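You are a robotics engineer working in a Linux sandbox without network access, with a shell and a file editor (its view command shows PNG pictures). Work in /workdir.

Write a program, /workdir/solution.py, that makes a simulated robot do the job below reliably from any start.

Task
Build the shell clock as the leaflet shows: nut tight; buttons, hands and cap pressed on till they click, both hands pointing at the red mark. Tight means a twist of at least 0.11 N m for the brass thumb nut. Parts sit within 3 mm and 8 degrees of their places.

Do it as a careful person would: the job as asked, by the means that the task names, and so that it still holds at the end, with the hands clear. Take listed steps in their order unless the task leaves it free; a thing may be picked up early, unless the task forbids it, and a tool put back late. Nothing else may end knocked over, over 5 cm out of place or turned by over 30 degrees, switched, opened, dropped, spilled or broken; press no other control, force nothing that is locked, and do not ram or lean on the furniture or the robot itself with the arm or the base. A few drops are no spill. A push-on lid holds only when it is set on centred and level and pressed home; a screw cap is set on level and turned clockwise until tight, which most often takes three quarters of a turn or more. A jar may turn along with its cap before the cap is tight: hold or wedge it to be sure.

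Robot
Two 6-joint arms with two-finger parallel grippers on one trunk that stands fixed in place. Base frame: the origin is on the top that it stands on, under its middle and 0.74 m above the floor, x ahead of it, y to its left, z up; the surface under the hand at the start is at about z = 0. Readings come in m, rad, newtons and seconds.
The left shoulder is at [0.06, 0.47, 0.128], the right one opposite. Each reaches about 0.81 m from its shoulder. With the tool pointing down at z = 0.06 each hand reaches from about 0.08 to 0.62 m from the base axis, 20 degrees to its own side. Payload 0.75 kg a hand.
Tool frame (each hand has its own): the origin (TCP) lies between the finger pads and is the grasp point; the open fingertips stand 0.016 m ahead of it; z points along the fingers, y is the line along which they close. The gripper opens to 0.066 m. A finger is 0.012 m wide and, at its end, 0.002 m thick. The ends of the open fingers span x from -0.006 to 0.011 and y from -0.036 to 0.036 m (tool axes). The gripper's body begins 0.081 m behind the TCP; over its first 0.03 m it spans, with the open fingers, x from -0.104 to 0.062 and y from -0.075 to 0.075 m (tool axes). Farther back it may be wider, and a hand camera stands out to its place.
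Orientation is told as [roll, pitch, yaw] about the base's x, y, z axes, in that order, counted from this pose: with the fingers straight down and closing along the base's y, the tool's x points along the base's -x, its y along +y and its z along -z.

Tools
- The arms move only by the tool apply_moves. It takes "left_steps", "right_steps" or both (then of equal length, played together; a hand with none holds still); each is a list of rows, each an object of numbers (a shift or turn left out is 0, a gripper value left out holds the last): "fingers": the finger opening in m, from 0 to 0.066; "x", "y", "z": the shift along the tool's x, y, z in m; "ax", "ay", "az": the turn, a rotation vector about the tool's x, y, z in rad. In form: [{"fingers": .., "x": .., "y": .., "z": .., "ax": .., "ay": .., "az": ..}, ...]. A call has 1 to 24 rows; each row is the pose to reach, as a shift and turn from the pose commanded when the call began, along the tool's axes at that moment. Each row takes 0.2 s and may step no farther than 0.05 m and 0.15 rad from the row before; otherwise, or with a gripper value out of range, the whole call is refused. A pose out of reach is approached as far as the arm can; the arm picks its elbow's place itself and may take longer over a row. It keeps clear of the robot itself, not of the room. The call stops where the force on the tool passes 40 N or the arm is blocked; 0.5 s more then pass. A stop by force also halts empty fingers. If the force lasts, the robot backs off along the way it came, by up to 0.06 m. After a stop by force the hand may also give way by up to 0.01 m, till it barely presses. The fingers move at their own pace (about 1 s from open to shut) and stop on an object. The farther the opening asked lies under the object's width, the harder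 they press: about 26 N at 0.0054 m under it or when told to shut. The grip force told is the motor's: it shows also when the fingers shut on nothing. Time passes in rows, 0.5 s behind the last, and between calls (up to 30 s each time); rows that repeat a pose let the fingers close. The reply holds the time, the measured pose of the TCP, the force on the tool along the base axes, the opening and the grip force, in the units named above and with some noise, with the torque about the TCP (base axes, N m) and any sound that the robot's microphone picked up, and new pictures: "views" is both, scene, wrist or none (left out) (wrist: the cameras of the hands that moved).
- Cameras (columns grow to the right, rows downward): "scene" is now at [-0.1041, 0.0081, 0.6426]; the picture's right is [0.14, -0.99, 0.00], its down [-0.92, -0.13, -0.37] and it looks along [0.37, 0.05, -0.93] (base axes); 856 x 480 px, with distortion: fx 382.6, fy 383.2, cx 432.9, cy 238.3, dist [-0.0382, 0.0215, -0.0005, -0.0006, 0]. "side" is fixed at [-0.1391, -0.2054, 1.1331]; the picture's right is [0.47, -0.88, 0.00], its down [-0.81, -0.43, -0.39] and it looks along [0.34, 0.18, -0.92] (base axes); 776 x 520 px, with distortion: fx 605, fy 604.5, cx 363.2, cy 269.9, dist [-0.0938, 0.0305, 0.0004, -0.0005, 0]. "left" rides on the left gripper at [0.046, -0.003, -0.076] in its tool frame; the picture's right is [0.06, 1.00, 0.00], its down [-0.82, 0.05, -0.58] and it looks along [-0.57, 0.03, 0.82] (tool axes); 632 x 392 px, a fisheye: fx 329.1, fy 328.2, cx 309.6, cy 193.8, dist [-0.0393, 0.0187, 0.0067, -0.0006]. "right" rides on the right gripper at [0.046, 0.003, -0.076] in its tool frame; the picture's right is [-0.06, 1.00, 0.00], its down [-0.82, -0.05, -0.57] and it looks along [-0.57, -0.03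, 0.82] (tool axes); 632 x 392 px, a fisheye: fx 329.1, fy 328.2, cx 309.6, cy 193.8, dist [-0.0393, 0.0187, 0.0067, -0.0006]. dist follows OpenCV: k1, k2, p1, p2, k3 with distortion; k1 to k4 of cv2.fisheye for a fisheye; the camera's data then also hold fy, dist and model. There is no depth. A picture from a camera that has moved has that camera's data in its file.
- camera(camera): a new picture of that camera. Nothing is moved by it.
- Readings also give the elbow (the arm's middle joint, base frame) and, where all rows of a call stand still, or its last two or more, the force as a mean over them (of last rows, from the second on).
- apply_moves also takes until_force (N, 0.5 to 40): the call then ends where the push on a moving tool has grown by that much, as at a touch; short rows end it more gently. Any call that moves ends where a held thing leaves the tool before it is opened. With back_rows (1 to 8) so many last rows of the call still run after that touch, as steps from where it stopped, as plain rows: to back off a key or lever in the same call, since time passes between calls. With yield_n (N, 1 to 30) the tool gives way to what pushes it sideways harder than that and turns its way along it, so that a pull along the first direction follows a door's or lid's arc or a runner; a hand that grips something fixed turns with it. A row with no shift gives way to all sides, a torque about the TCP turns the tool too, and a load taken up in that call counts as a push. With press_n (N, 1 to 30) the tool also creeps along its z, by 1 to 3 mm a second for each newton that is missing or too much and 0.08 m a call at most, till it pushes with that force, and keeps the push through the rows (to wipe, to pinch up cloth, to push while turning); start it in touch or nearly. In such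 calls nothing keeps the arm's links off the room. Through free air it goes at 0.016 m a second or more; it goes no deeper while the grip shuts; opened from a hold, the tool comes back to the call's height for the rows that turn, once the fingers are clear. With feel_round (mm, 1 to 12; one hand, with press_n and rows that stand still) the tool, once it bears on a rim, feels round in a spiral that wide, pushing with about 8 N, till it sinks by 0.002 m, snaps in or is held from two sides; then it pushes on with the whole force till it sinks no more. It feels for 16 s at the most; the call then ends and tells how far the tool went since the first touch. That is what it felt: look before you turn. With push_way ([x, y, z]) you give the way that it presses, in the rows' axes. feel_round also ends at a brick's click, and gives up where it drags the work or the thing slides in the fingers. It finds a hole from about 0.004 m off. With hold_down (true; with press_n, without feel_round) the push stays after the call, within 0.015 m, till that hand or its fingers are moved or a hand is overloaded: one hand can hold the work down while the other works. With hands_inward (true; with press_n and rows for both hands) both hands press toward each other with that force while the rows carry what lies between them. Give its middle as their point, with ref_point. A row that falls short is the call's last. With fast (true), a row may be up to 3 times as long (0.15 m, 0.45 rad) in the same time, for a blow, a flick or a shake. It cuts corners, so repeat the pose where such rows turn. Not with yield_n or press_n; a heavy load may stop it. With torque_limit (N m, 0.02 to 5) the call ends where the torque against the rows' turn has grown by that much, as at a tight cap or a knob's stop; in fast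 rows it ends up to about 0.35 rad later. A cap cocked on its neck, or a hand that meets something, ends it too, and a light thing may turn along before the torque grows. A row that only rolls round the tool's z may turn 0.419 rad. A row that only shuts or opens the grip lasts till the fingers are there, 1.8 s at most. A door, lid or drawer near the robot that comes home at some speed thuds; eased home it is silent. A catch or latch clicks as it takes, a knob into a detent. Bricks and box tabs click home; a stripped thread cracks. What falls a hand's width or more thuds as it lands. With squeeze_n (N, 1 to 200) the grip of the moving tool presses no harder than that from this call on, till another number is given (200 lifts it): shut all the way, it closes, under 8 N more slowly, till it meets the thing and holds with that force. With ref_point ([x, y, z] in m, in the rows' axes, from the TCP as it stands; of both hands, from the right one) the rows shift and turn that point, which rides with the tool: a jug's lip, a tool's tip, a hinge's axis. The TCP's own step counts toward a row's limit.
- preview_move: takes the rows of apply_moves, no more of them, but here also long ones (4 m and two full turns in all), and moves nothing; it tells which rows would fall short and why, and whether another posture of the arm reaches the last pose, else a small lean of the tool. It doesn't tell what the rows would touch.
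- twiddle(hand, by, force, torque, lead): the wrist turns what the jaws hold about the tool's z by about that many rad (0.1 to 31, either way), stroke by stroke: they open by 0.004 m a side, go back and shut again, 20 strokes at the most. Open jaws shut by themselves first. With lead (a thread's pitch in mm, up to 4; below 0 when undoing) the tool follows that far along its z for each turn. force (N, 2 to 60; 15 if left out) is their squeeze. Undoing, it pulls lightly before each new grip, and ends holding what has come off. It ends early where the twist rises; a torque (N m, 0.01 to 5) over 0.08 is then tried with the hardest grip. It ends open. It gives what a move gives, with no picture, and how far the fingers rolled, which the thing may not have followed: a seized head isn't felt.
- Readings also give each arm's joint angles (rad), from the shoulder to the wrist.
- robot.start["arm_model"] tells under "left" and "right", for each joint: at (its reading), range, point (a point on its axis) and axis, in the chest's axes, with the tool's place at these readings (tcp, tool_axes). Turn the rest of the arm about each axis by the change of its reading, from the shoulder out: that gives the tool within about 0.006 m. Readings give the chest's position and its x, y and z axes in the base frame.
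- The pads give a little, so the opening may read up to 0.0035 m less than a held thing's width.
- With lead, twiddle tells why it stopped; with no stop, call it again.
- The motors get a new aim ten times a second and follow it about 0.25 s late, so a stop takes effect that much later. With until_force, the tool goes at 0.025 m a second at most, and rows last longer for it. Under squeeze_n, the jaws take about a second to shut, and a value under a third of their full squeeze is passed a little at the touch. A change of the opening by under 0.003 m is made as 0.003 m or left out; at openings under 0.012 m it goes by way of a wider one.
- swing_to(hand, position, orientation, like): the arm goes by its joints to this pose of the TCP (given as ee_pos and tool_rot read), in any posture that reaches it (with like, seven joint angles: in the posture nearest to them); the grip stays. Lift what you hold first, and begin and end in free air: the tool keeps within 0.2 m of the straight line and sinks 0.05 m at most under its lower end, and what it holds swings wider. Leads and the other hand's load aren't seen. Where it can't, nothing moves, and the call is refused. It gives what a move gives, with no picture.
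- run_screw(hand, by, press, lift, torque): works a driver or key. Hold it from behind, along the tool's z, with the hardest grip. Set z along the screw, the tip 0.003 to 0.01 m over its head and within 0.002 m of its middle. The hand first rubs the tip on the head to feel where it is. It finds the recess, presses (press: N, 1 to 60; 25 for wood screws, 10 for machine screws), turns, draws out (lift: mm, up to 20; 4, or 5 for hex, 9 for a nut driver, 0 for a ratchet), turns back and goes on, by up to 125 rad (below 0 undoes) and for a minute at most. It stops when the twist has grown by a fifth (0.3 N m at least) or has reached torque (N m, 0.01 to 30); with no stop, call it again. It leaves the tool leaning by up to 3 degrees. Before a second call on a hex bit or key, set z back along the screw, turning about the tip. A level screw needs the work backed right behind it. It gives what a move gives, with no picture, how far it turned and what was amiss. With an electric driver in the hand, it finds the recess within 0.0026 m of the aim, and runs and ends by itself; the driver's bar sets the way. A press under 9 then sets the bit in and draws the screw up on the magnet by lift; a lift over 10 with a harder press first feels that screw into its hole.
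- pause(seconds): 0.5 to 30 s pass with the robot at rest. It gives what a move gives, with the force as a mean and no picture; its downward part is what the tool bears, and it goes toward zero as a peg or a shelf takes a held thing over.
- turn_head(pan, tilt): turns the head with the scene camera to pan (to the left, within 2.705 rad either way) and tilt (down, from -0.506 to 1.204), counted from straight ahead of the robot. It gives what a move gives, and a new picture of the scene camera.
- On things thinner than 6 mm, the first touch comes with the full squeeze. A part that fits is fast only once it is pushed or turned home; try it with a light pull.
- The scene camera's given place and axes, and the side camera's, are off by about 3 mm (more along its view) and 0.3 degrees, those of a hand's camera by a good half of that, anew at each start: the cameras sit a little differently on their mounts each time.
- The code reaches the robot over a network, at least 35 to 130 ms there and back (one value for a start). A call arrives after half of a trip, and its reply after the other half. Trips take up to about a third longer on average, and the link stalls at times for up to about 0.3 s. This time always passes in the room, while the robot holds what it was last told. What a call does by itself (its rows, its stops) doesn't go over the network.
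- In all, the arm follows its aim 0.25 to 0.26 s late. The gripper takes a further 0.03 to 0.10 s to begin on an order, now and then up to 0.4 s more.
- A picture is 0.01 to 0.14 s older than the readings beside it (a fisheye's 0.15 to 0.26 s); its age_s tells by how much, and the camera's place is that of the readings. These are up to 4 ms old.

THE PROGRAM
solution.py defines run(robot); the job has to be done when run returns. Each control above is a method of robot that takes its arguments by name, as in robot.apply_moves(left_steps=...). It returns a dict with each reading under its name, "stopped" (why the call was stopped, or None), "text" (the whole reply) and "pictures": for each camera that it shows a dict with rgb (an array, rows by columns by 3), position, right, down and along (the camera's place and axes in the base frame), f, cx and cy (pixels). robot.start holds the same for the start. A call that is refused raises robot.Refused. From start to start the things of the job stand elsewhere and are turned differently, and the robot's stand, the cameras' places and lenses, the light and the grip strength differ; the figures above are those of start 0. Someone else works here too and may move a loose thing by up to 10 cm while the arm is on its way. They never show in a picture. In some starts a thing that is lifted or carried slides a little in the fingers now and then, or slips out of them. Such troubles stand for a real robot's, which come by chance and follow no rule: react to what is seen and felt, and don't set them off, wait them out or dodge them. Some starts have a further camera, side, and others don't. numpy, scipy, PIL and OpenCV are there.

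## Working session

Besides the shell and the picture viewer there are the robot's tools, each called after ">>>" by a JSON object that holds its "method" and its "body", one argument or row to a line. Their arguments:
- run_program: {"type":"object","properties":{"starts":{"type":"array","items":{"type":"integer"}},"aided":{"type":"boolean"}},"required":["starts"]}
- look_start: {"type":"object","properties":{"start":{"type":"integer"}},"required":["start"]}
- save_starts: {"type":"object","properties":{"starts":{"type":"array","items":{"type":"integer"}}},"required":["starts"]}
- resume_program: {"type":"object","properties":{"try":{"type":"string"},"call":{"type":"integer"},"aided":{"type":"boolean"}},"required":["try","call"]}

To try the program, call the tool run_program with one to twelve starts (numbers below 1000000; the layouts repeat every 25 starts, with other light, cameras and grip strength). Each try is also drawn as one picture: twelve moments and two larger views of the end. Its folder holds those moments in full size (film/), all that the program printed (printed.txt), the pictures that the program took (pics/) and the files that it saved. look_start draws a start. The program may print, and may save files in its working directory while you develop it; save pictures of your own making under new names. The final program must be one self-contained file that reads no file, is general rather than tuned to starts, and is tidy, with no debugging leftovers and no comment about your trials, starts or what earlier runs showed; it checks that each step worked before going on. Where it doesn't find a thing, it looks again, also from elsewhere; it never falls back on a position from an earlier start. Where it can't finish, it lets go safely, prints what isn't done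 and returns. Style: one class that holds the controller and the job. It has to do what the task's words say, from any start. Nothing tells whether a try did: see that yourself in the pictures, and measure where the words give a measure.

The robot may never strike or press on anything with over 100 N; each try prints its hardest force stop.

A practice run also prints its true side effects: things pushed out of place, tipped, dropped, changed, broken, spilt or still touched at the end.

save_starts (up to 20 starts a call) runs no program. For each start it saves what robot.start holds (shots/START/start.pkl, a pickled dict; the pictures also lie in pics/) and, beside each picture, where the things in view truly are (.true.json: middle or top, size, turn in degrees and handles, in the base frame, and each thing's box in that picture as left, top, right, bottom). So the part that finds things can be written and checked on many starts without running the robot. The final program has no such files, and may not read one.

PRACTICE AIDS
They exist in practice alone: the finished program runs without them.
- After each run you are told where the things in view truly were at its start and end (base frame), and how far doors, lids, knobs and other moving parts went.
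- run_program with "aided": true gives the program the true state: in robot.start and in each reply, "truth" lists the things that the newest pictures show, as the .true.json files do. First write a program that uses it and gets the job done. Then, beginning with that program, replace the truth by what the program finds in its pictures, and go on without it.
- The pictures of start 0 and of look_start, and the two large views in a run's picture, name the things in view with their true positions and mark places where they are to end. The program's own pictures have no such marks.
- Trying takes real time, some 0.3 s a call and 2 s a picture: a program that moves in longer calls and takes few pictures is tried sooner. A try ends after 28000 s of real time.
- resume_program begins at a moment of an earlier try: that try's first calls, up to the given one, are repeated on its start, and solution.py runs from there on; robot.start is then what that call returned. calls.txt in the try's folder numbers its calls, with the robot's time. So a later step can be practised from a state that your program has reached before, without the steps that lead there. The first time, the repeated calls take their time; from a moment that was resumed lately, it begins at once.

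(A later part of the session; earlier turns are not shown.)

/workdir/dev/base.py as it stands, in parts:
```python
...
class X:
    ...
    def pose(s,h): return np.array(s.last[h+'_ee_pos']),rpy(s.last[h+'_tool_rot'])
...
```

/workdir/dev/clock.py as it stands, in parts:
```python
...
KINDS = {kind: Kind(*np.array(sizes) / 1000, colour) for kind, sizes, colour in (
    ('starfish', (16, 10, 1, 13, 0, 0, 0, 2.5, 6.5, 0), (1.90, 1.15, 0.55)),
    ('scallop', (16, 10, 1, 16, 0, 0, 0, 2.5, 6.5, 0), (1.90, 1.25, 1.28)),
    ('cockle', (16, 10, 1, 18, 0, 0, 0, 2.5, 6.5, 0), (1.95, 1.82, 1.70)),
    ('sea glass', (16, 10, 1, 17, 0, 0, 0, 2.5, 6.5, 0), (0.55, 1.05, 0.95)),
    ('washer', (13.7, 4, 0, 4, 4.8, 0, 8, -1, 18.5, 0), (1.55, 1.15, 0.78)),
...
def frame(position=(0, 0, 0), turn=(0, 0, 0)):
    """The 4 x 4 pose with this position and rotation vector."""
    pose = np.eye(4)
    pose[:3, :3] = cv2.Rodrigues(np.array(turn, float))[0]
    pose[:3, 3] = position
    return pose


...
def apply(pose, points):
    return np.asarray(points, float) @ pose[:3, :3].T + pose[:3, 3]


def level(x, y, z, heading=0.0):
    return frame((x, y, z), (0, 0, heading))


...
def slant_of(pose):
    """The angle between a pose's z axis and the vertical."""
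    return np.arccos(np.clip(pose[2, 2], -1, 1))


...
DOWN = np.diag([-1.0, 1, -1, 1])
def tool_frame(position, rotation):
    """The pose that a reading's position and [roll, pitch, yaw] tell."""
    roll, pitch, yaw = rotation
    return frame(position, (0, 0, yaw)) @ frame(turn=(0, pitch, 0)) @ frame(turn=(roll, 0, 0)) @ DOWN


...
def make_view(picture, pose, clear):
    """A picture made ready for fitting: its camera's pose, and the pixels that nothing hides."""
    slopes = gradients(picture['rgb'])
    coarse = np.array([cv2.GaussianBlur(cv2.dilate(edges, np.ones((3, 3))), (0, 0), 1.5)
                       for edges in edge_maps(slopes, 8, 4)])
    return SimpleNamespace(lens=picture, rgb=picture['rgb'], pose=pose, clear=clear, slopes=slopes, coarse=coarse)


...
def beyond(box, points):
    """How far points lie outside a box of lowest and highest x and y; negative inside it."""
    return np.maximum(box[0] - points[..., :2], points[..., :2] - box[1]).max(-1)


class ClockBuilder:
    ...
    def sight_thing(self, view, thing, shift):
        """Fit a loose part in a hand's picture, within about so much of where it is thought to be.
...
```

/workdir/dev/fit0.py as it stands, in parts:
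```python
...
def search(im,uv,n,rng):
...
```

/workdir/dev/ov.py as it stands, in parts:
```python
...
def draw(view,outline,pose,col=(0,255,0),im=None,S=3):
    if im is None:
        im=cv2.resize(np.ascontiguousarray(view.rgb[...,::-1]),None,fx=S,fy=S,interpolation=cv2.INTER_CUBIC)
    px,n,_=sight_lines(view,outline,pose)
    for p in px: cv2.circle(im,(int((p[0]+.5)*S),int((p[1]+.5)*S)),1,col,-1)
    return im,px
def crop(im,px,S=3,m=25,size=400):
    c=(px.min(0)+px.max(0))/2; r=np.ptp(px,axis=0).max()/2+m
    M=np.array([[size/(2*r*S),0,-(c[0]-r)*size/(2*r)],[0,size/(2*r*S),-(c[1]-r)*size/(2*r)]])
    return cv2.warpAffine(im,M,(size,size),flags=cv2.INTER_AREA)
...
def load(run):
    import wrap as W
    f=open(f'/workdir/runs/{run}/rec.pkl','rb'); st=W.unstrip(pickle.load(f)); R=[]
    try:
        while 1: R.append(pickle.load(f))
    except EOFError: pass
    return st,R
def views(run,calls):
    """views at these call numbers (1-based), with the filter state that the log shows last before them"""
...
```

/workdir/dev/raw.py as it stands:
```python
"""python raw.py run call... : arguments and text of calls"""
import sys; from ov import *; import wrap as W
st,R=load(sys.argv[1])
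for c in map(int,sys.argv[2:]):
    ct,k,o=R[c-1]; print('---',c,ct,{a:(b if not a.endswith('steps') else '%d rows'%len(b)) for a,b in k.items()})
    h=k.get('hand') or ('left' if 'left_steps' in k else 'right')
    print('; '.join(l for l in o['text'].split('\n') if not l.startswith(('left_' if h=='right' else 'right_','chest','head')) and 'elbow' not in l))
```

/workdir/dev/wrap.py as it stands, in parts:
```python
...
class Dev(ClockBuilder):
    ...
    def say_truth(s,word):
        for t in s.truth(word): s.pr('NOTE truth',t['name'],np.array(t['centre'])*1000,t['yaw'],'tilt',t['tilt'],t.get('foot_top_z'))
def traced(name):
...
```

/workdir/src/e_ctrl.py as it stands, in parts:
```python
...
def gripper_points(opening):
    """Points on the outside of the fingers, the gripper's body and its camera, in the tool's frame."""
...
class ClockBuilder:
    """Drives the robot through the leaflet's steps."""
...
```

View /workdir/view/a.png

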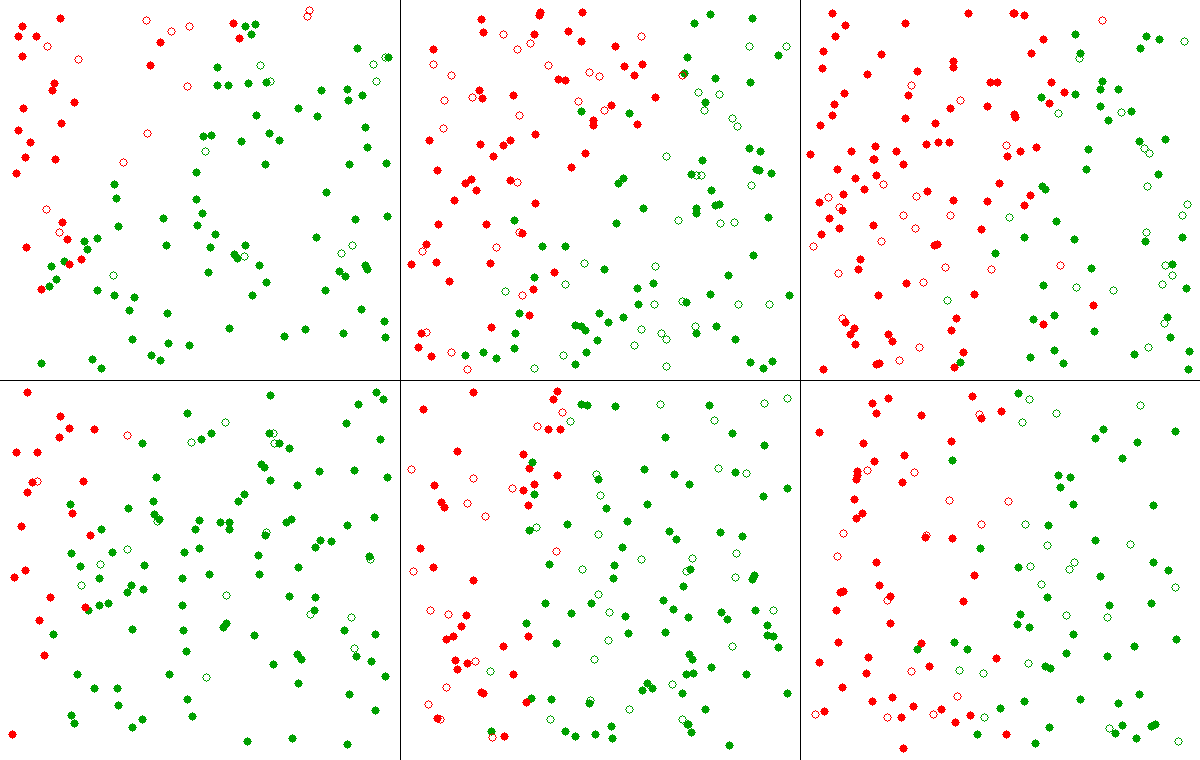

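```bash
cd /workdir/dev; cat > q2.py <<'E'
from ov import *
from scipy.optimize import minimize,differential_evolution
G=pickle.load(open('q1.pkl','rb')); bad=np.array([g[2] for g in G]); P=np.array([g[0] for g in G]); S=np.array([.06,.47])
st,R=load('019_start25'); c=ClockBuilder(SimpleNamespace(start=st)); arm=c.arms[0]
for n in (360,364):
    o=R[n-3][2]; here=tool_frame(o['left_ee_pos'],o['left_tool_rot'])
    for i,r in enumerate(R[n-1][1]['left_steps'],1):
        p=here@frame([r[k] for k in 'xyz'],[r['a'+k] for k in 'xyz'])
        if i>8: print(n,i,'r %.3f z %.3f tilt %.0f'%(norm(p[:2,3]-S),p[2,3],np.degrees(slant_of(p@DOWN))),end=' | ')
    print()
def gap(x):
    # two spheres pairs on the hand against a capsule
    pts=np.array([[x[0],x[1],x[2]],[x[0],-x[1],x[2]],[x[3],0,x[4]],[x[8],x[9],x[10]],[x[8],-x[9],x[10]]]); rad=np.array([x[5],x[5],x[6],x[11],x[11]])
    w=np.einsum('nij,kj->nki',P[:,:3,:3],pts)+P[:,None,:3,3]
    return (np.hypot(norm(w[...,:2]-S,axis=2),np.maximum(w[...,2]-x[7],0))-rad).min(1)
def loss(x): return np.mean(np.logaddexp(0,np.where(bad,1,-1)*gap(x)/.002))
b=[(-.05,.07),(0,.09),(-.13,0),(-.05,.09),(-.13,.02),(.05,.16),(.05,.16),(0,.25),(-.11,.02),(0,.09),(-.13,.02),(.05,.16)]
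r=differential_evolution(loss,b,maxiter=250,popsize=12,seed=1,tol=1e-4)
print(r.x,r.fun,np.mean((gap(r.x)<0)!=bad), np.sort(gap(r.x)[bad])[-5:],np.sort(gap(r.x)[~bad])[:5])
w=np.array([apply(p,gripper_points(.044)) for p in P]); g=norm(w[...,:2]-S,axis=2).min(1)-.098
print('present',np.mean((g<0)!=bad),np.sort(g[bad])[-5:],np.sort(g[~bad])[:5])
E
python q2.py
```

```text
360 9 r 0.165 z 0.153 tilt 21 | 360 10 r 0.156 z 0.147 tilt 24 | 360 11 r 0.146 z 0.142 tilt 26 | 360 12 r 0.136 z 0.137 tilt 29 | 360 13 r 0.126 z 0.133 tilt 31 | 360 14 r 0.127 z 0.097 tilt 31 | 360 15 r 0.124 z 0.062 tilt 31 | 360 16 r 0.124 z 0.062 tilt 31 | 
364 9 r 0.136 z 0.135 tilt 30 | 364 10 r 0.125 z 0.130 tilt 33 | 364 11 r 0.127 z 0.094 tilt 33 | 364 12 r 0.123 z 0.059 tilt 33 | 364 13 r 0.123 z 0.059 tilt 33 | 
[ 0.0  0.0 -0.1 -0.0 -0.1  0.1  0.2  0.1  0.0  0.0 -0.0  0.1] 0.11580358524401368 0.05186020293122886 [0.0 0.0 0.0 0.0 0.0] [-0.0 -0.0 -0.0 -0.0 -0.0]
present 0.24577226606538896 [0.0 0.0 0.0 0.0 0.0] [-0.1 -0.1 -0.1 -0.1 -0.1]
```

```bash
cd /workdir/dev; cat > q3.py <<'E'
from ov import *
np.set_printoptions(precision=1,suppress=True,linewidth=200,floatmode='fixed')
from scipy.optimize import minimize,differential_evolution
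G=pickle.load(open('q1.pkl','rb')); bad=np.array([g[2] for g in G]); P=np.array([g[0] for g in G]); S=np.array([.06,.47])
Q=np.array([g[3] for g in G])
def world(pts): return np.einsum('nij,kj->nki',P[:,:3,:3],pts)+P[:,None,:3,3]-np.r_[S,0]
def run(name,gap,b):
    loss=lambda x: np.mean(np.logaddexp(0,np.where(bad,1,-1)*gap(x)/.002))
    r=differential_evolution(loss,b,maxiter=200,popsize=10,seed=1,tol=1e-4); g=gap(r.x)
    print(name,r.x*1000,'loss %.3f err %.3f'%(r.fun,np.mean((g<0)!=bad)),np.sort(g[bad])[-4:]*1000,np.sort(g[~bad])[:4]*1000,flush=True); return r.x
def box(w,cx,cy,hx,hy,top):
    d=np.stack([np.abs(w[...,0]-cx)-hx,np.abs(w[...,1]-cy)-hy,w[...,2]-top],-1)
    return norm(np.maximum(d,0),axis=-1)+np.minimum(d.max(-1),0)
def hand(x): return np.array([[x[0],x[1],x[2]],[x[0],-x[1],x[2]],[x[4],x[5],x[6]],[x[4],-x[5],x[6]],[x[8],0,x[9]]]),np.array([x[3],x[3],x[7],x[7],x[10]])
hb=[(-.05,.07),(0,.09),(-.13,0.02),(0,.07),(-.11,.03),(0,.09),(-.13,.02),(0,.07),(-.1,.09),(-.13,.02),(0,.07)]
def g1(x):
    p,r=hand(x); return (box(world(p),0,0,*x[11:14])-r).min(1)
def g2(x):
    p,r=hand(x); w=world(p); return (np.hypot(np.maximum(norm(w[...,:2],axis=2)-x[11],0),np.maximum(w[...,2]-x[12],0))-r).min(1)
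if sys.argv[1]=='1': run('box',g1,hb+[(0.03,.13),(.03,.13),(0,.2)])
else: run('cyl',g2,hb+[(0.03,.13),(0,.2)])
E
python q3.py 1 & python q3.py 2; wait
```

```text
cyl [   4.7   22.7  -26.1   70.0  -31.9   54.3  -58.3   40.4  -98.2 -101.3   32.4   65.2   77.2] loss 0.154 err 0.059 [ 7.2  7.8 10.1 14.3] [-16.9 -14.1  -9.0  -7.5]
box [   3.7   23.4  -16.3   70.0  -24.8   71.6 -101.1   70.0   61.5 -125.7   70.0   46.5   49.9   69.9] loss 0.145 err 0.060 [ 7.7 10.5 11.1 13.1] [-12.8  -9.8  -7.0  -7.0]
```

```bash
cd /workdir/dev; cat > q4.py <<'E'
from ov import *
G=pickle.load(open('q1.pkl','rb'))
L=[]
for p,a,bad,(r,b,z,turn,tilt) in G:
    if r<.135 and abs(turn)<.6 and tilt<-.3: L.append((round(np.degrees(tilt)),round(r*1000),round(np.degrees(b)),round(z*1000),round(np.degrees(turn)),'BAD' if bad else ''))
for z in ((0,12),(47,),(80,)):
    print(z,'; '.join('%d r%d b%d t%d %s'%(l[0],l[1],l[2],l[4],l[5]) for l in sorted(L) if l[3] in z))
E
python q4.py; python raw.py 019_start25 359 360 | grep -i "opening\|joint\|reach" | cut -c1-200
```

```text
(0, 12) -60 r122 b-77 t-26 ; -59 r108 b-81 t-14 ; -58 r119 b-75 t-16 ; -57 r113 b-87 t34 ; -57 r134 b-58 t21 ; -56 r125 b-62 t-33 ; -55 r102 b-71 t-33 BAD; -54 r129 b-70 t-4 ; -52 r103 b-45 t-32 BAD; -48 r128 b-90 t8 ; -45 r125 b-87 t21 ; -45 r130 b-72 t-12 ; -43 r107 b-38 t-5 BAD; -43 r109 b-55 t-20 ; -43 r121 b-43 t-10 ; -41 r111 b-53 t-8 ; -38 r106 b-75 t-31 BAD; -38 r110 b-77 t4 ; -38 r114 b-57 t28 BAD; -37 r113 b-86 t6 ; -37 r117 b-42 t22 BAD; -35 r118 b-80 t7 ; -34 r104 b-54 t-24 BAD; -33 r114 b-39 t-27 BAD; -33 r118 b-52 t0 ; -33 r121 b-63 t-28 ; -30 r126 b-86 t17 ; -29 r112 b-47 t-30 BAD; -29 r125 b-80 t32 ; -24 r125 b-47 t24 ; -21 r125 b-84 t1 ; -19 r101 b-69 t12 BAD
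(47,) -55 r115 b-76 t-9 ; -54 r131 b-58 t22 ; -51 r126 b-84 t1 ; -47 r120 b-70 t8 ; -47 r126 b-84 t-14 ; -44 r116 b-85 t-13 ; -40 r108 b-91 t13 BAD; -33 r107 b-84 t12 BAD; -30 r118 b-53 t28 BAD; -30 r132 b-38 t-32 ; -29 r123 b-90 t9 ; -28 r110 b-61 t28 BAD; -27 r128 b-91 t17 ; -27 r132 b-66 t18 ; -22 r132 b-58 t22 ; -19 r115 b-87 t24 ; -19 r124 b-57 t-23 
(80,) -57 r101 b-51 t24 BAD; -55 r129 b-61 t-24 ; -53 r115 b-78 t-23 ; -36 r110 b-57 t-3 ; -35 r129 b-77 t15 ; -31 r118 b-61 t18 ; -30 r121 b-76 t8 ; -26 r129 b-48 t12 ; -24 r101 b-59 t-7 BAD; -24 r121 b-75 t15 ; -23 r104 b-64 t27 BAD; -22 r117 b-57 t-25 
time: 655.2; left_ee_pos: [0.083, 0.349, 0.0708]; left_tool_rot: [-0.063, 0.527, -1.253]; left_contact_force: [-0.9, -0.5, 1.8]; left_wrist_torque: [0.07, 0.01, 0.06]; left_opening: 0.0445; left_finge
```

```bash
cd /workdir/dev; cat > q5.py <<'E'
from ov import *
np.set_printoptions(precision=1,suppress=True,linewidth=200,floatmode='fixed')
G=pickle.load(open('q1.pkl','rb')); bad=np.array([g[2] for g in G]); P=np.array([g[0] for g in G]); S=np.array([.06,.47]); Q=np.array([g[3] for g in G])
w=np.array([apply(p,gripper_points(.044)) for p in P]); g0=norm(w[...,:2]-S,axis=2).min(1)
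for R in (.085,.098):
  for y in (0,.02,.03):
    for z in (-.026,-.04):
      w=np.array([apply(p,[(0,y,z),(0,-y,z)]) for p in P]); g1=norm(w[...,:2]-S,axis=2).min(1)
      R1=np.sort(g1[bad&(g0>R)])[-2]
      g=np.minimum(g0-R,g1-R1); sel=(g>0)&(Q[:,2]<.02)
      print(R,y,z,'R1 %.1f'%(R1*1000),'allowed of good %.2f'%np.mean(g[~bad]>0),'min r',np.sort(Q[sel,0])[:4]*1000,np.sort(g[bad])[-4:]*1000)
E
python q5.py
```

```text
0.085 0 -0.026 R1 165.9 allowed of good 0.55 min r [129.1 133.5 135.7 136.4] [-6.6 -2.4  0.0  6.4]
0.085 0 -0.04 R1 167.1 allowed of good 0.60 min r [119.4 121.6 124.9 128.3] [-2.0 -1.4  0.0  7.9]
0.085 0.02 -0.026 R1 148.9 allowed of good 0.63 min r [119.4 120.7 121.6 124.7] [-3.2 -2.3  0.0  4.1]
0.085 0.02 -0.04 R1 156.6 allowed of good 0.59 min r [107.5 119.4 120.7 121.6] [-4.3 -0.5  0.0  2.3]
0.085 0.03 -0.026 R1 143.4 allowed of good 0.64 min r [107.5 117.8 118.3 119.4] [-2.7 -1.3  0.0  2.0]
0.085 0.03 -0.04 R1 153.1 allowed of good 0.58 min r [107.5 117.8 119.4 120.7] [-5.4 -3.0  0.0  2.4]
0.098 0 -0.026 R1 157.7 allowed of good 0.54 min r [119.4 121.6 124.9 128.3] [-3.3 -2.8  0.0  2.1]
0.098 0 -0.04 R1 167.1 allowed of good 0.51 min r [119.4 121.6 124.9 128.3] [-4.3 -2.0  0.0  2.1]
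0.098 0.02 -0.026 R1 148.9 allowed of good 0.54 min r [119.4 120.7 121.6 124.7] [-5.7 -3.2  0.0  2.1]
0.098 0.02 -0.04 R1 156.6 allowed of good 0.53 min r [107.5 119.4 120.7 121.6] [-4.3 -0.5  0.0  2.3]
0.098 0.03 -0.026 R1 143.4 allowed of good 0.56 min r [107.5 117.8 118.3 119.4] [-2.7 -1.3  0.0  2.0]
0.098 0.03 -0.04 R1 153.1 allowed of good 0.53 min r [107.5 117.8 119.4 120.7] [-5.4 -3.0  0.0  2.4]
```

```bash
cd /workdir/dev; grep -n "PLAN\|sight_held\|sight_thing" ../runs/019_start25/log.txt | cut -d: -f2 | awk '{print $1,$2,$3,$4,$5}' | sed -n '1,40p' | tr '\n' ';'; python - <<'E'
import cv2,numpy as np,glob,re
L=open('/workdir/runs/019_start25/log.txt').read().split('\n')
ims=[];kind=None;got=set()
for l in L:
    m=re.search(r"PLAN \('(\w+)",l)
    if m: kind=m.group(1); c=0
    m=re.search(r'fit (\d+) (sight_held|sight_thing|locate)',l)
    if m:
        c+=1
        if (kind,c) not in got and c in(1,2,4):
            got.add((kind,c)); ims.append(cv2.resize(cv2.imread('/workdir/runs/019_start25/ov/%04d_%s.jpg'%(int(m.group(1)),m.group(2))),(300,300)))
cv2.imwrite('/workdir/view/a.png',np.hstack([np.vstack(ims[i:i+3]) for i in range(0,12,3)]))
E
```

```text
18 PLAN ('starfish', 12) t=32;21 fit 7 sight_thing 0.85;25 fit 8 sight_thing 0.91;32 fit 9 sight_held 0.98;35 fit 11 sight_held 0.98;47 PLAN ('scallop', 3) t=89;50 fit 16 sight_thing 0.81;53 fit 17 sight_thing 0.92;61 fit 18 sight_held 0.87;63 fit 20 sight_held 0.87;68 fit 22 sight_held 0.88;81 PLAN ('scallop', 6) t=143;84 fit 27 sight_thing 0.86;87 fit 28 sight_thing 0.91;94 fit 29 sight_held 0.87;99 fit 31 sight_held 0.75;116 PLAN ('scallop', 9) t=204;119 fit 36 sight_thing 0.80;122 fit 37 sight_thing 0.85;130 fit 38 sight_held 0.87;133 fit 40 sight_held 0.88;146 PLAN ('cockle', 1) t=262;149 fit 45 sight_thing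 0.84;153 fit 46 sight_thing 0.89;160 fit 47 sight_held 0.85;164 fit 49 sight_held 0.84;176 PLAN ('cockle', 5) t=316;179 fit 54 sight_thing 0.89;183 fit 55 sight_thing 0.89;192 fit 56 sight_held 0.93;196 fit 58 sight_held 0.76;211 PLAN ('cockle', 7) t=382;214 fit 63 sight_thing 0.83;217 fit 64 sight_thing 0.90;225 fit 65 sight_held 0.75;228 fit 67 sight_held 0.72;240 PLAN ('cockle', 11) t=434;243 fit 72 sight_thing 0.64;246 fit 73 sight_thing 0.50;254 fit 74 sight_held 0.90;
```

View /workdir/view/a.png

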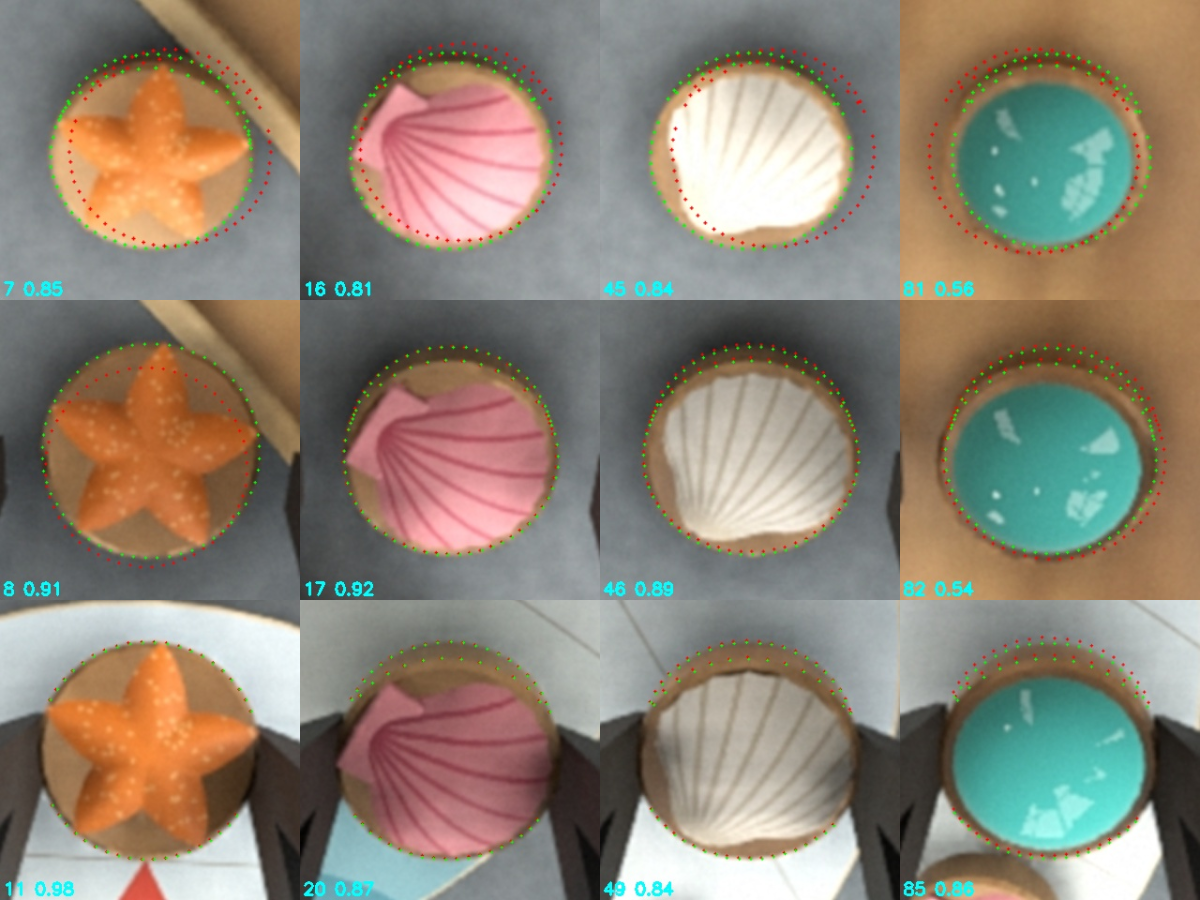

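```bash
cd /workdir/dev; cat > mk_loose.py <<'E'
"""collect the sight_thing views of runs, with truth, in loose.pkl"""
from ov import *
import re,glob,os
import wrap as W
cases=pickle.load(open('loose.pkl','rb')) if os.path.exists('loose.pkl') else []
for run in sys.argv[1:]:
    cases=[c for c in cases if c['run']!=run]
    L=open(f'../runs/{run}/log.txt').read().split('\n'); want=[]
    for l in L:
        m=re.search(r"(PLAN|replan) \('([\w ]+)'.* at \[([^\]]*)\]",l)
        if m: kind,at,first=m.group(2),np.array(m.group(3).split(),float)/1000,m.group(1)=='PLAN'
        m=re.search(r"^ *(\d+) fit (\d+) sight_thing (\S+)",l)
        if m: want.append((int(m.group(1)),kind,at,first,m.group(3))); first=False
    V=views(run,[w[0] for w in want]); st,R=load(run)
    snaps=sorted(glob.glob(f'../runs/{run}/snap/*.pkl'))
    for n,kind,at,first,score in want:
        if 'hand' in kind or kind=='cap': continue
        s=pickle.load(open([f for f in snaps if int(os.path.basename(f)[:4])>=n-8][0] if int(os.path.basename(snaps[-1])[:4])>=n-8 else snaps[-1],'rb'))
        T=[t for t in R[n-1][2].get('truth') or [] if kind in t['name']]
        t=min(T,key=lambda t:norm(t['centre'][:2]-at[:2]),default=None)
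        if t is not None and norm(t['centre'][:2]-at[:2])>.015: t=None
        v=V[n]; lens={k:x for k,x in v.lens.items() if k!='rgb'}
        cases.append(dict(run=run,n=n,kind=kind,at=at,first=first,score=score,truth=t,mat=s['mat'],state=s['state'],png=cv2.imencode('.png',v.rgb)[1],lens=lens,pose=v.pose,clear=cv2.imencode('.png',np.uint8(v.clear))[1]))
pickle.dump(cases,open('loose.pkl','wb')); print(len(cases))
E
python mk_loose.py 019_start25 019_start32 019_start39 019_start49
cat > t_loose.py <<'E'
from ov import *
import clock,time
np.set_printoptions(precision=1,suppress=True,linewidth=200,floatmode='fixed')
cases=pickle.load(open('loose.pkl','rb')); st=pickle.load(open('../shots/0/start.pkl','rb')); c=ClockBuilder(SimpleNamespace(start=st))
half=int(sys.argv[1]); E=[]; ims=[]; T=time.time()
real=clock.best_of; last=[None]
def bo(f): last[0]=real(f); return last[0]
clock.best_of=bo
for i,k in enumerate(cases):
    if i%2!=half: continue
    rgb=cv2.imdecode(k['png'],1); v=make_view({**k['lens'],'rgb':rgb},k['pose'],np.float32(cv2.imdecode(k['clear'],0)))
    c.mat,c.state=k['mat'],k['state']
    th=SimpleNamespace(kind=k['kind'],pose=level(*k['at']),on_face=k['at'][2]>.04,radius=KINDS[k['kind']].radius,lean=None); c.things=[th]
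    ok=c.sight_thing(v,th,0.004 if k['first'] else 0.003); t=k['truth']
    if t is None: print(k['run'],k['n'],k['kind'],'ABSENT',ok,'%.2f'%last[0].score); continue
    e=np.r_[th.pose[:2,3]-t['centre'][:2],th.pose[2,3]-t['foot_top_z'][0]]*1000
    if ok: E.append(np.r_[e,last[0].score])
    if not ok or norm(e[:2])>4.5 or abs(e[2])>3 or th.lean is not None or last[0].score<.65:
        print(k['run'],k['n'],k['kind'],ok,'was',k['score'],'now %.2f'%last[0].score,e,'lean',th.lean and round(th.lean),'tilt',t['tilt'],'edge %.0f'%(1000*beyond(c.mat,np.array(t['centre']))))
        if last[0].score:
            im,px=draw(v,partial(part_outline,k['kind']),last[0].pose,S=2); im=crop(im,px,S=2,m=20,size=240); cv2.putText(im,'%s %d'%(k['run'][-2:],k['n']),(3,234),0,.6,(255,255,0),2); ims.append(im)
E=np.array(E); print(len(E),'sd',E.std(0)[:3],'score %.2f'%E[:,3].mean(),'%.0fs'%(time.time()-T))
ims+=[0*ims[0]]*(-len(ims)%5); cv2.imwrite('../view/l%d.png'%half,np.vstack([np.hstack(ims[i:i+5]) for i in range(0,len(ims),5)]))
E
python t_loose.py 0 > o0 & python t_loose.py 1 > o1; wait; cat o0 o1
```

```text
128
019_start25 21 starfish True was 0.85 now 0.85 [ 2.8  2.8 -7.5] lean None tilt 0 edge -22
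019_start25 243 cockle True was 0.64 now 0.64 [ 1.6  2.4 -0.6] lean None tilt 0 edge 37
019_start25 272 sea glass True was 0.56 now 0.56 [ 2.0  3.0 -0.7] lean None tilt 0 edge 47
019_start32 263 cockle ABSENT False 0.12
019_start32 272 cockle True was 0.57 now 0.57 [-1.0  0.4 -0.9] lean None tilt 0 edge 69
019_start32 382 sea glass True was 0.47 now 0.46 [ 4.1  1.6 -0.7] lean None tilt 0 edge 57
019_start32 478 sea glass False was 0.53 now 0.53 [ 1.5 -0.7  0.0] lean None tilt 0 edge -6
019_start32 518 sea glass ABSENT False 0.48
019_start39 22 starfish True was 0.91 now 0.91 [14.4  5.0  1.4] lean None tilt 0 edge -50
019_start39 77 scallop True was 0.88 now 0.88 [ 4.7 -4.0  0.1] lean None tilt 0 edge -117
019_start39 107 scallop True was 0.89 now 0.89 [ 4.6 -4.8 -0.3] lean None tilt 0 edge -48
019_start39 143 scallop True was 0.93 now 0.93 [13.7  8.4  1.7] lean None tilt 0 edge -33
019_start39 165 scallop True was 0.88 now 0.88 [ 5.3 -3.5 -0.7] lean None tilt 0 edge -29
019_start39 196 cockle True was 0.91 now 0.91 [ 4.4 -5.8 -0.7] lean None tilt 0 edge -117
019_start39 235 cockle True was 0.93 now 0.93 [ 3.6 -3.8  1.3] lean None tilt 0 edge -32
019_start39 267 cockle True was 0.88 now 0.65 [16.2  6.1 -0.2] lean None tilt 0 edge -79
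019_start39 288 cockle True was 0.83 now 0.83 [ 3.9 -3.7 -0.5] lean None tilt 0 edge -29
019_start39 320 cockle True was 0.92 now 0.91 [16.6  7.7  1.4] lean None tilt 0 edge -113
019_start39 354 sea glass True was 0.86 now 0.86 [ 4.9 -0.3 -3.6] lean -104 tilt 0 edge -0
019_start39 363 sea glass True was 0.86 now 0.86 [ 3.6 -3.9  0.1] lean None tilt 0 edge -0
019_start39 394 sea glass True was 0.96 now 0.96 [ 4.6 -3.8  1.5] lean None tilt 0 edge -114
019_start39 423 sea glass True was 0.79 now 0.92 [10.4 -8.8  1.9] lean None tilt 0 edge 6
019_start39 432 sea glass True was 0.91 now 0.86 [10.2 -8.3  3.9] lean 89 tilt 0 edge 8
019_start39 453 sea glass True was 0.89 now 0.89 [ 4.1 -3.9  0.2] lean None tilt 0 edge -134
019_start39 483 sea glass True was 0.79 now 0.93 [14.4 -8.8  1.7] lean None tilt 0 edge 1
019_start39 520 washer True was 0.86 now 0.86 [ 3.1 -6.4 -0.9] lean None tilt 0 edge -65
019_start39 554 sand dollar True was 0.97 now 0.97 [ 3.8 -4.8 -0.4] lean None tilt 0 edge -166
019_start39 583 nut True was 0.85 now 0.85 [ 2.9 -5.2 -0.3] lean None tilt 0 edge -69
019_start49 21 starfish True was 0.70 now 0.70 [ 8.3 -3.7 -0.7] lean None tilt 0 edge -11
019_start49 211 scallop True was 0.74 now 0.75 [ 9.6 -8.5 -7.0] lean 61 tilt 0 edge 0
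019_start49 233 scallop True was 0.85 now 0.85 [ 4.7 -2.2 -0.6] lean None tilt 0 edge -70
019_start49 269 cockle True was 0.88 now 0.88 [ 6.3 -2.7 -0.1] lean None tilt 0 edge -165
019_start49 301 cockle True was 0.75 now 0.75 [ 7.9 -4.6 -0.6] lean None tilt 0 edge -87
019_start49 335 cockle True was 0.70 now 0.70 [ 7.5 -4.3 -0.8] lean None tilt 0 edge -20
019_start49 362 cockle True was 0.75 now 0.76 [ 8.8 -5.7 -6.6] lean -144 tilt 0 edge 5
019_start49 384 cockle True was 0.88 now 0.88 [ 6.8 -3.5 -0.1] lean None tilt 0 edge -149
019_start49 415 sea glass True was 0.90 now 0.90 [ 8.7 -4.2  0.3] lean None tilt 0 edge -109
019_start49 446 sea glass True was 0.91 now 0.89 [ 8.0 -3.9 -0.1] lean None tilt 0 edge -44
019_start49 477 sea glass True was 0.72 now 0.72 [ 6.3 -5.1 -7.5] lean 154 tilt 0 edge -2
019_start49 487 sea glass True was 0.82 now 0.82 [ 6.7 -2.9 -0.0] lean None tilt 0 edge -1
61 sd [4.1 4.0 2.0] score 0.82 24s
019_start25 25 starfish True was 0.91 now 0.91 [ 1.1  5.2 -0.5] lean None tilt 0 edge -22
019_start25 246 cockle True was 0.50 now 0.51 [ 1.5  2.2 -0.9] lean None tilt 0 edge 37
019_start25 275 sea glass True was 0.54 now 0.54 [ 1.6  3.1 -0.8] lean None tilt 0 edge 47
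019_start32 268 cockle True was 0.60 now 0.60 [-1.0  0.4 -0.9] lean None tilt 0 edge 69
019_start32 354 sea glass True was 0.87 now 0.87 [ 2.1 -5.3 -3.0] lean 103 tilt 0 edge -5
019_start32 378 sea glass True was 0.50 now 0.49 [ 3.8  1.5 -0.7] lean None tilt 0 edge 57
019_start32 473 sea glass False was 0.54 now 0.56 [ 1.5 -0.7  0.0] lean None tilt 0 edge -6
019_start32 483 sea glass False was 0.52 now 0.52 [ 1.5 -0.7  0.0] lean None tilt 0 edge -6
019_start32 582 sea glass ABSENT False 0.46
019_start39 25 starfish ABSENT True 0.88
019_start39 80 scallop True was 0.88 now 0.88 [ 4.4 -3.7  0.1] lean None tilt 0 edge -117
019_start39 110 scallop True was 0.84 now 0.84 [ 4.5 -4.8  0.1] lean None tilt 0 edge -48
019_start39 146 scallop True was 0.93 now 0.69 [15.9  7.4 -0.7] lean None tilt 0 edge -33
019_start39 168 scallop True was 0.91 now 0.91 [ 4.9 -3.4 -1.0] lean None tilt 0 edge -29
019_start39 201 cockle True was 0.93 now 0.93 [ 4.1 -5.7 -0.7] lean None tilt 0 edge -118
019_start39 239 cockle True was 0.95 now 0.95 [ 3.4 -3.7  1.0] lean None tilt 0 edge -32
019_start39 270 cockle True was 0.94 now 0.75 [15.6  8.4  1.0] lean None tilt 0 edge -79
019_start39 292 cockle True was 0.92 now 0.93 [ 3.4 -4.1 -0.8] lean None tilt 0 edge -29
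019_start39 324 cockle True was 0.92 now 0.93 [16.4  8.0  2.0] lean None tilt 0 edge -112
019_start39 357 sea glass True was 0.85 now 0.86 [ 3.8 -3.8 -0.1] lean None tilt 0 edge -0
019_start39 368 sea glass True was 0.89 now 0.84 [ 6.4 -1.3 -2.7] lean -136 tilt 0 edge -0
019_start39 397 sea glass True was 0.88 now 0.88 [ 4.4 -3.8  1.2] lean None tilt 0 edge -115
019_start39 426 sea glass True was 0.85 now 0.85 [ 14.4 -11.7  -2.8] lean 138 tilt 0 edge 6
019_start39 435 sea glass True was 0.92 now 0.92 [10.8 -9.3  1.6] lean None tilt 0 edge 8
019_start39 456 sea glass True was 0.92 now 0.93 [ 3.8 -3.8 -0.1] lean None tilt 0 edge -134
019_start39 487 sea glass ABSENT True 0.84
019_start39 523 washer True was 0.75 now 0.75 [ 2.7 -6.1 -0.8] lean None tilt 0 edge -66
019_start39 557 sand dollar True was 0.96 now 0.96 [ 3.8 -4.6 -0.6] lean None tilt 0 edge -166
019_start39 586 nut True was 0.87 now 0.87 [ 2.9 -4.7 -0.7] lean None tilt 0 edge -69
019_start49 25 starfish True was 0.76 now 0.75 [ 8.4 -3.3  0.1] lean None tilt 0 edge -11
019_start49 215 scallop True was 0.72 now 0.74 [ 6.2 -6.1 -0.0] lean None tilt 0 edge -2
019_start49 236 scallop True was 0.91 now 0.91 [ 4.8 -2.4 -0.5] lean None tilt 0 edge -70
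019_start49 273 cockle True was 0.93 now 0.93 [ 6.6 -2.6  0.5] lean None tilt 0 edge -166
019_start49 305 cockle True was 0.72 now 0.91 [ 7.9 -3.4  0.1] lean None tilt 0 edge -87
019_start49 338 cockle True was 0.78 now 0.78 [ 7.6 -4.5 -0.4] lean None tilt 0 edge -20
019_start49 365 cockle True was 0.64 now 0.64 [ 8.0 -2.5 -0.9] lean None tilt 0 edge 5
019_start49 387 cockle True was 0.89 now 0.89 [ 6.8 -3.6  0.0] lean None tilt 0 edge -149
019_start49 419 sea glass True was 0.92 now 0.92 [ 8.6 -4.2  0.3] lean None tilt 0 edge -109
019_start49 449 sea glass True was 0.90 now 0.90 [ 8.0 -4.1  0.2] lean None tilt 0 edge -44
019_start49 480 sea glass True was 0.85 now 0.73 [ 6.8 -2.7 -0.6] lean None tilt 0 edge -2
019_start49 490 sea glass True was 0.87 now 0.87 [ 6.7 -2.7 -0.1] lean None tilt 0 edge -1
59 sd [3.9 4.0 0.9] score 0.84 23s
```

```bash
cd /workdir; for s in 39 49 25 32; do echo == $s; grep "  off\|sight_face\|survey" runs/019_start$s/log.txt | head -13 | cut -c1-110; done; grep "  off" runs/019_start39/log.txt | awk '$1>315 && $1<352 || $1>480 && $1<516' | cut -c1-100
```

```text
== 39
   6 survey True face [ 346.0 -170.0 1477.2] san:0.2 sta:1.0 sca:0.7 sca:0.5 sca:0.8 coc:0.4 coc:0.6 coc:0.7 c
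   8 fit 2 sight_face 0.82 n275 [  1.9  18.8 -11.3  19.1 -34.7 -93.6]
   8   off [-17.7  -1.1  -8.7   0.4 -29.6  12.3] face [ 346.0 -171.8 1413.7]
  10 fit 3 sight_face 0.80 n229 [-1.5  0.6 -1.1  0.3 -0.1 -1.1]
  10   off [-19.6  -3.0  -9.2   0.1 -27.5  10.6] face [ 346.0 -172.2 1412.8]
  12 survey True face [ 346.0 -172.2 1412.8] san:0.2 sta:1.1 sca:0.6 sca:0.4 sca:0.8 coc:0.4 coc:0.5 coc:0.7 c
  14 fit 5 sight_face 0.92 n216 [  6.0  18.9   1.5  96.4 -68.1 -35.6]
  14   off [  41.9   13.9  -14.9 -119.2    1.3   18.2] face [ 345.6 -174.8 1419.8]
  16 fit 6 sight_face 0.93 n202 [-1.0  0.3  0.1  3.5  3.3  1.7]
  16   off [  42.6   14.1  -15.2 -120.1   -2.8   18.4] face [ 346.1 -174.8 1422.0]
  18 survey True face [ 346.1 -174.8 1422.0] san:0.2 sta:1.1 sca:0.8 sca:0.5 sca:0.6 coc:0.6 coc:0.7 coc:0.5 c
  43 survey True face [ 346.1 -174.8 1422.0] san:0.2 sta:1.4 sca:0.8 sca:0.7 sca:0.6 coc:0.5 coc:0.6 coc:0.4 c
  58 fit 12 sight_face 0.93 n122 [ 0.3  5.9 -0.6  2.9  1.5  2.6]
== 49
   6 survey True face [ 224.0   -2.0 2887.5] san:0.1 sta:1.2 sca:0.5 sca:0.6 sca:0.9 coc:0.3 coc:0.6 coc:0.6 c
   8 fit 2 sight_face 0.91 n201 [ -6.9 -16.8  -1.7 -62.0  18.7 -47.9]
   8   off [ -2.8   0.7  -6.5  49.8 -35.2   6.5] face [ 225.5   -4.9 2848.4]
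  10 fit 3 sight_face 0.90 n197 [ 1.0 -0.5 -0.6 -2.5 -0.9  1.6]
  10   off [ -3.8  -0.0  -7.3  50.5 -36.2   6.8] face [ 225.2   -4.7 2851.3]
  12 survey True face [ 225.2   -4.7 2851.3] san:0.1 sta:1.2 sca:0.4 sca:0.5 sca:0.8 coc:0.3 coc:0.6 coc:0.7 c
  14 fit 5 sight_face 0.88 n208 [ -7.0   2.1  -0.1  27.0  34.5 -57.8]
  14   off [ -7.6 -11.1  18.3  36.0 -31.8 -35.8] face [ 225.8   -1.2 2821.5]
  16 fit 6 sight_face 0.87 n208 [-0.6 -2.3  0.1 -3.2  4.0 -1.0]
  16   off [ -8.9 -11.8  19.9  39.5 -29.5 -38.2] face [ 226.1   -0.3 2821.5]
  18 survey True face [ 226.1   -0.3 2821.5] san:0.2 sta:1.4 sca:0.5 sca:0.5 sca:0.9 coc:0.3 coc:0.6 coc:0.7 c
  33 fit 10 sight_face 0.87 n197 [ 0.4  5.3 -0.8  0.4 -1.3  1.8]
  33   off [ -3.7 -23.1  27.3  49.1 -47.2   5.5] face [ 223.1   -0.4 2849.5] held-seat [   -0.8    -7.9    75.
== 25
   6 survey True face [ 186.0   28.0 1572.6] san:0.1 sta:1.7 sca:1.3 sca:0.5 sca:0.9 coc:0.4 coc:0.3 coc:0.4 c
   8 fit 2 sight_face 0.91 n210 [-1.3 16.5  0.1 67.2 21.5 45.0]
   8   off [ 11.4   3.4  -5.3 -70.6   4.0  -4.0] face [ 186.2   31.3 1595.7]
  10 fit 3 sight_face 0.89 n216 [-0.1  0.2 -0.3  3.2  0.3  0.3]
  10   off [ 12.5   2.7  -5.3 -73.5   4.1  -3.7] face [ 186.3   31.2 1594.8]
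  12 survey True face [ 186.3   31.2 1594.8] san:0.1 sta:1.8 sca:1.0 sca:0.5 sca:0.4 coc:0.3 coc:0.4 coc:0.3 c
  14 fit 5 sight_face 0.90 n216 [ -0.7   3.5  -3.6 -19.0  -4.0  -2.0]
  14   off [-10.7   0.4 -13.2  17.2  21.5  -1.7] face [ 182.1   27.8 1583.8]
  16 fit 6 sight_face 0.90 n232 [-0.0  0.3  0.1 -0.2 -0.2 -0.6]
  16   off [-11.1   0.6 -13.3  17.3  21.6  -2.0] face [ 182.0   27.7 1583.2]
  18 survey True face [ 182.0   27.7 1583.2] san:0.1 sta:1.8 sca:0.7 sca:1.1 sca:0.6 coc:0.3 coc:0.4 coc:0.3 c
  32 fit 10 sight_face 0.80 n112 [ 0.7 -1.7  0.6 -3.7  0.5 -2.3]
  32   off [ 22.0  13.2 -19.5 -73.1   8.2 -13.4] face [ 183.3   27.9 1573.5] held-seat [    2.7     2.0    73.
== 32
   6 survey True face [298.0  -6.0   6.5] san:0.3 sta:1.1 sca:0.7 sca:0.9 sca:1.3 coc:0.4 coc:0.5 coc:0.7 coc:
   8 fit 2 sight_face 0.89 n237 [ -5.1  -2.9  -1.9 -10.6   3.5 -38.9]
   8   off [-5.8 -2.7 -2.7 -7.8 13.3  4.6] face [296.6  -3.5 -22.0]
  10 fit 3 sight_face 0.89 n236 [ 0.1 -0.2 -0.3 -0.7  0.3  2.1]
  10   off [-5.5 -3.2 -2.8 -8.3 14.2  3.8] face [296.6  -3.5 -21.1]
  12 survey True face [296.6  -3.5 -21.1] san:0.3 sta:1.0 sca:0.8 sca:1.0 sca:1.4 coc:0.4 coc:0.5 coc:0.7 coc:
  14 fit 5 sight_face 0.91 n215 [  5.1 -12.2  -2.4 -42.7 -13.4  24.7]
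  14   off [ -2.1   0.8  -6.8  30.5 -26.5  10.2] face [298.7  -2.4  -8.4]
  16 fit 6 sight_face 0.88 n230 [ 0.4  1.0 -0.3  1.3 -2.2  0.7]
  16   off [ -2.9   0.1  -6.7  31.8 -24.0   9.9] face [298.7  -2.2  -8.3]
  18 survey True face [298.7  -2.2  -8.3] san:0.3 sta:1.2 sca:0.8 sca:0.9 sca:1.4 coc:0.5 coc:0.5 coc:0.7 coc:
  33 fit 10 sight_face 0.93 n132 [ 0.9  2.0  0.4  0.0 -1.2 -3.0]
  33   off [-6.2 -4.0  0.4 -8.2 12.8 23.8] face [298.0  -1.8  -2.4] held-seat [ -0.9   1.5  75.7  -4.5   1.1 2
 331   off [  7.4  20.0 -47.0  -0.6 -16.2  97.5] face [ 346.4 -182.2 1458.9] held-seat [    1.3     
 334   off [  8.7  17.5 -43.3  -0.5 -16.2  98.9] face [ 346.3 -181.9 1459.3] held-seat [   -1.2     
 348   off [  8.7  17.5 -43.4  -0.6 -16.8  99.2] face [ 345.8 -182.1 1458.2]
 494   off [  9.8  19.2 -46.4  -4.0 -17.2 104.5] face [ 344.3 -181.1 1462.9] held-seat [    9.7     
 500   off [ 10.2  18.2 -45.1  -3.5 -17.8 105.3] face [ 344.4 -181.2 1462.1] held-seat [   -0.1     
 514   off [ 10.2  18.4 -44.8  -3.6 -18.1 105.4] face [ 343.4 -180.4 1454.3]
```

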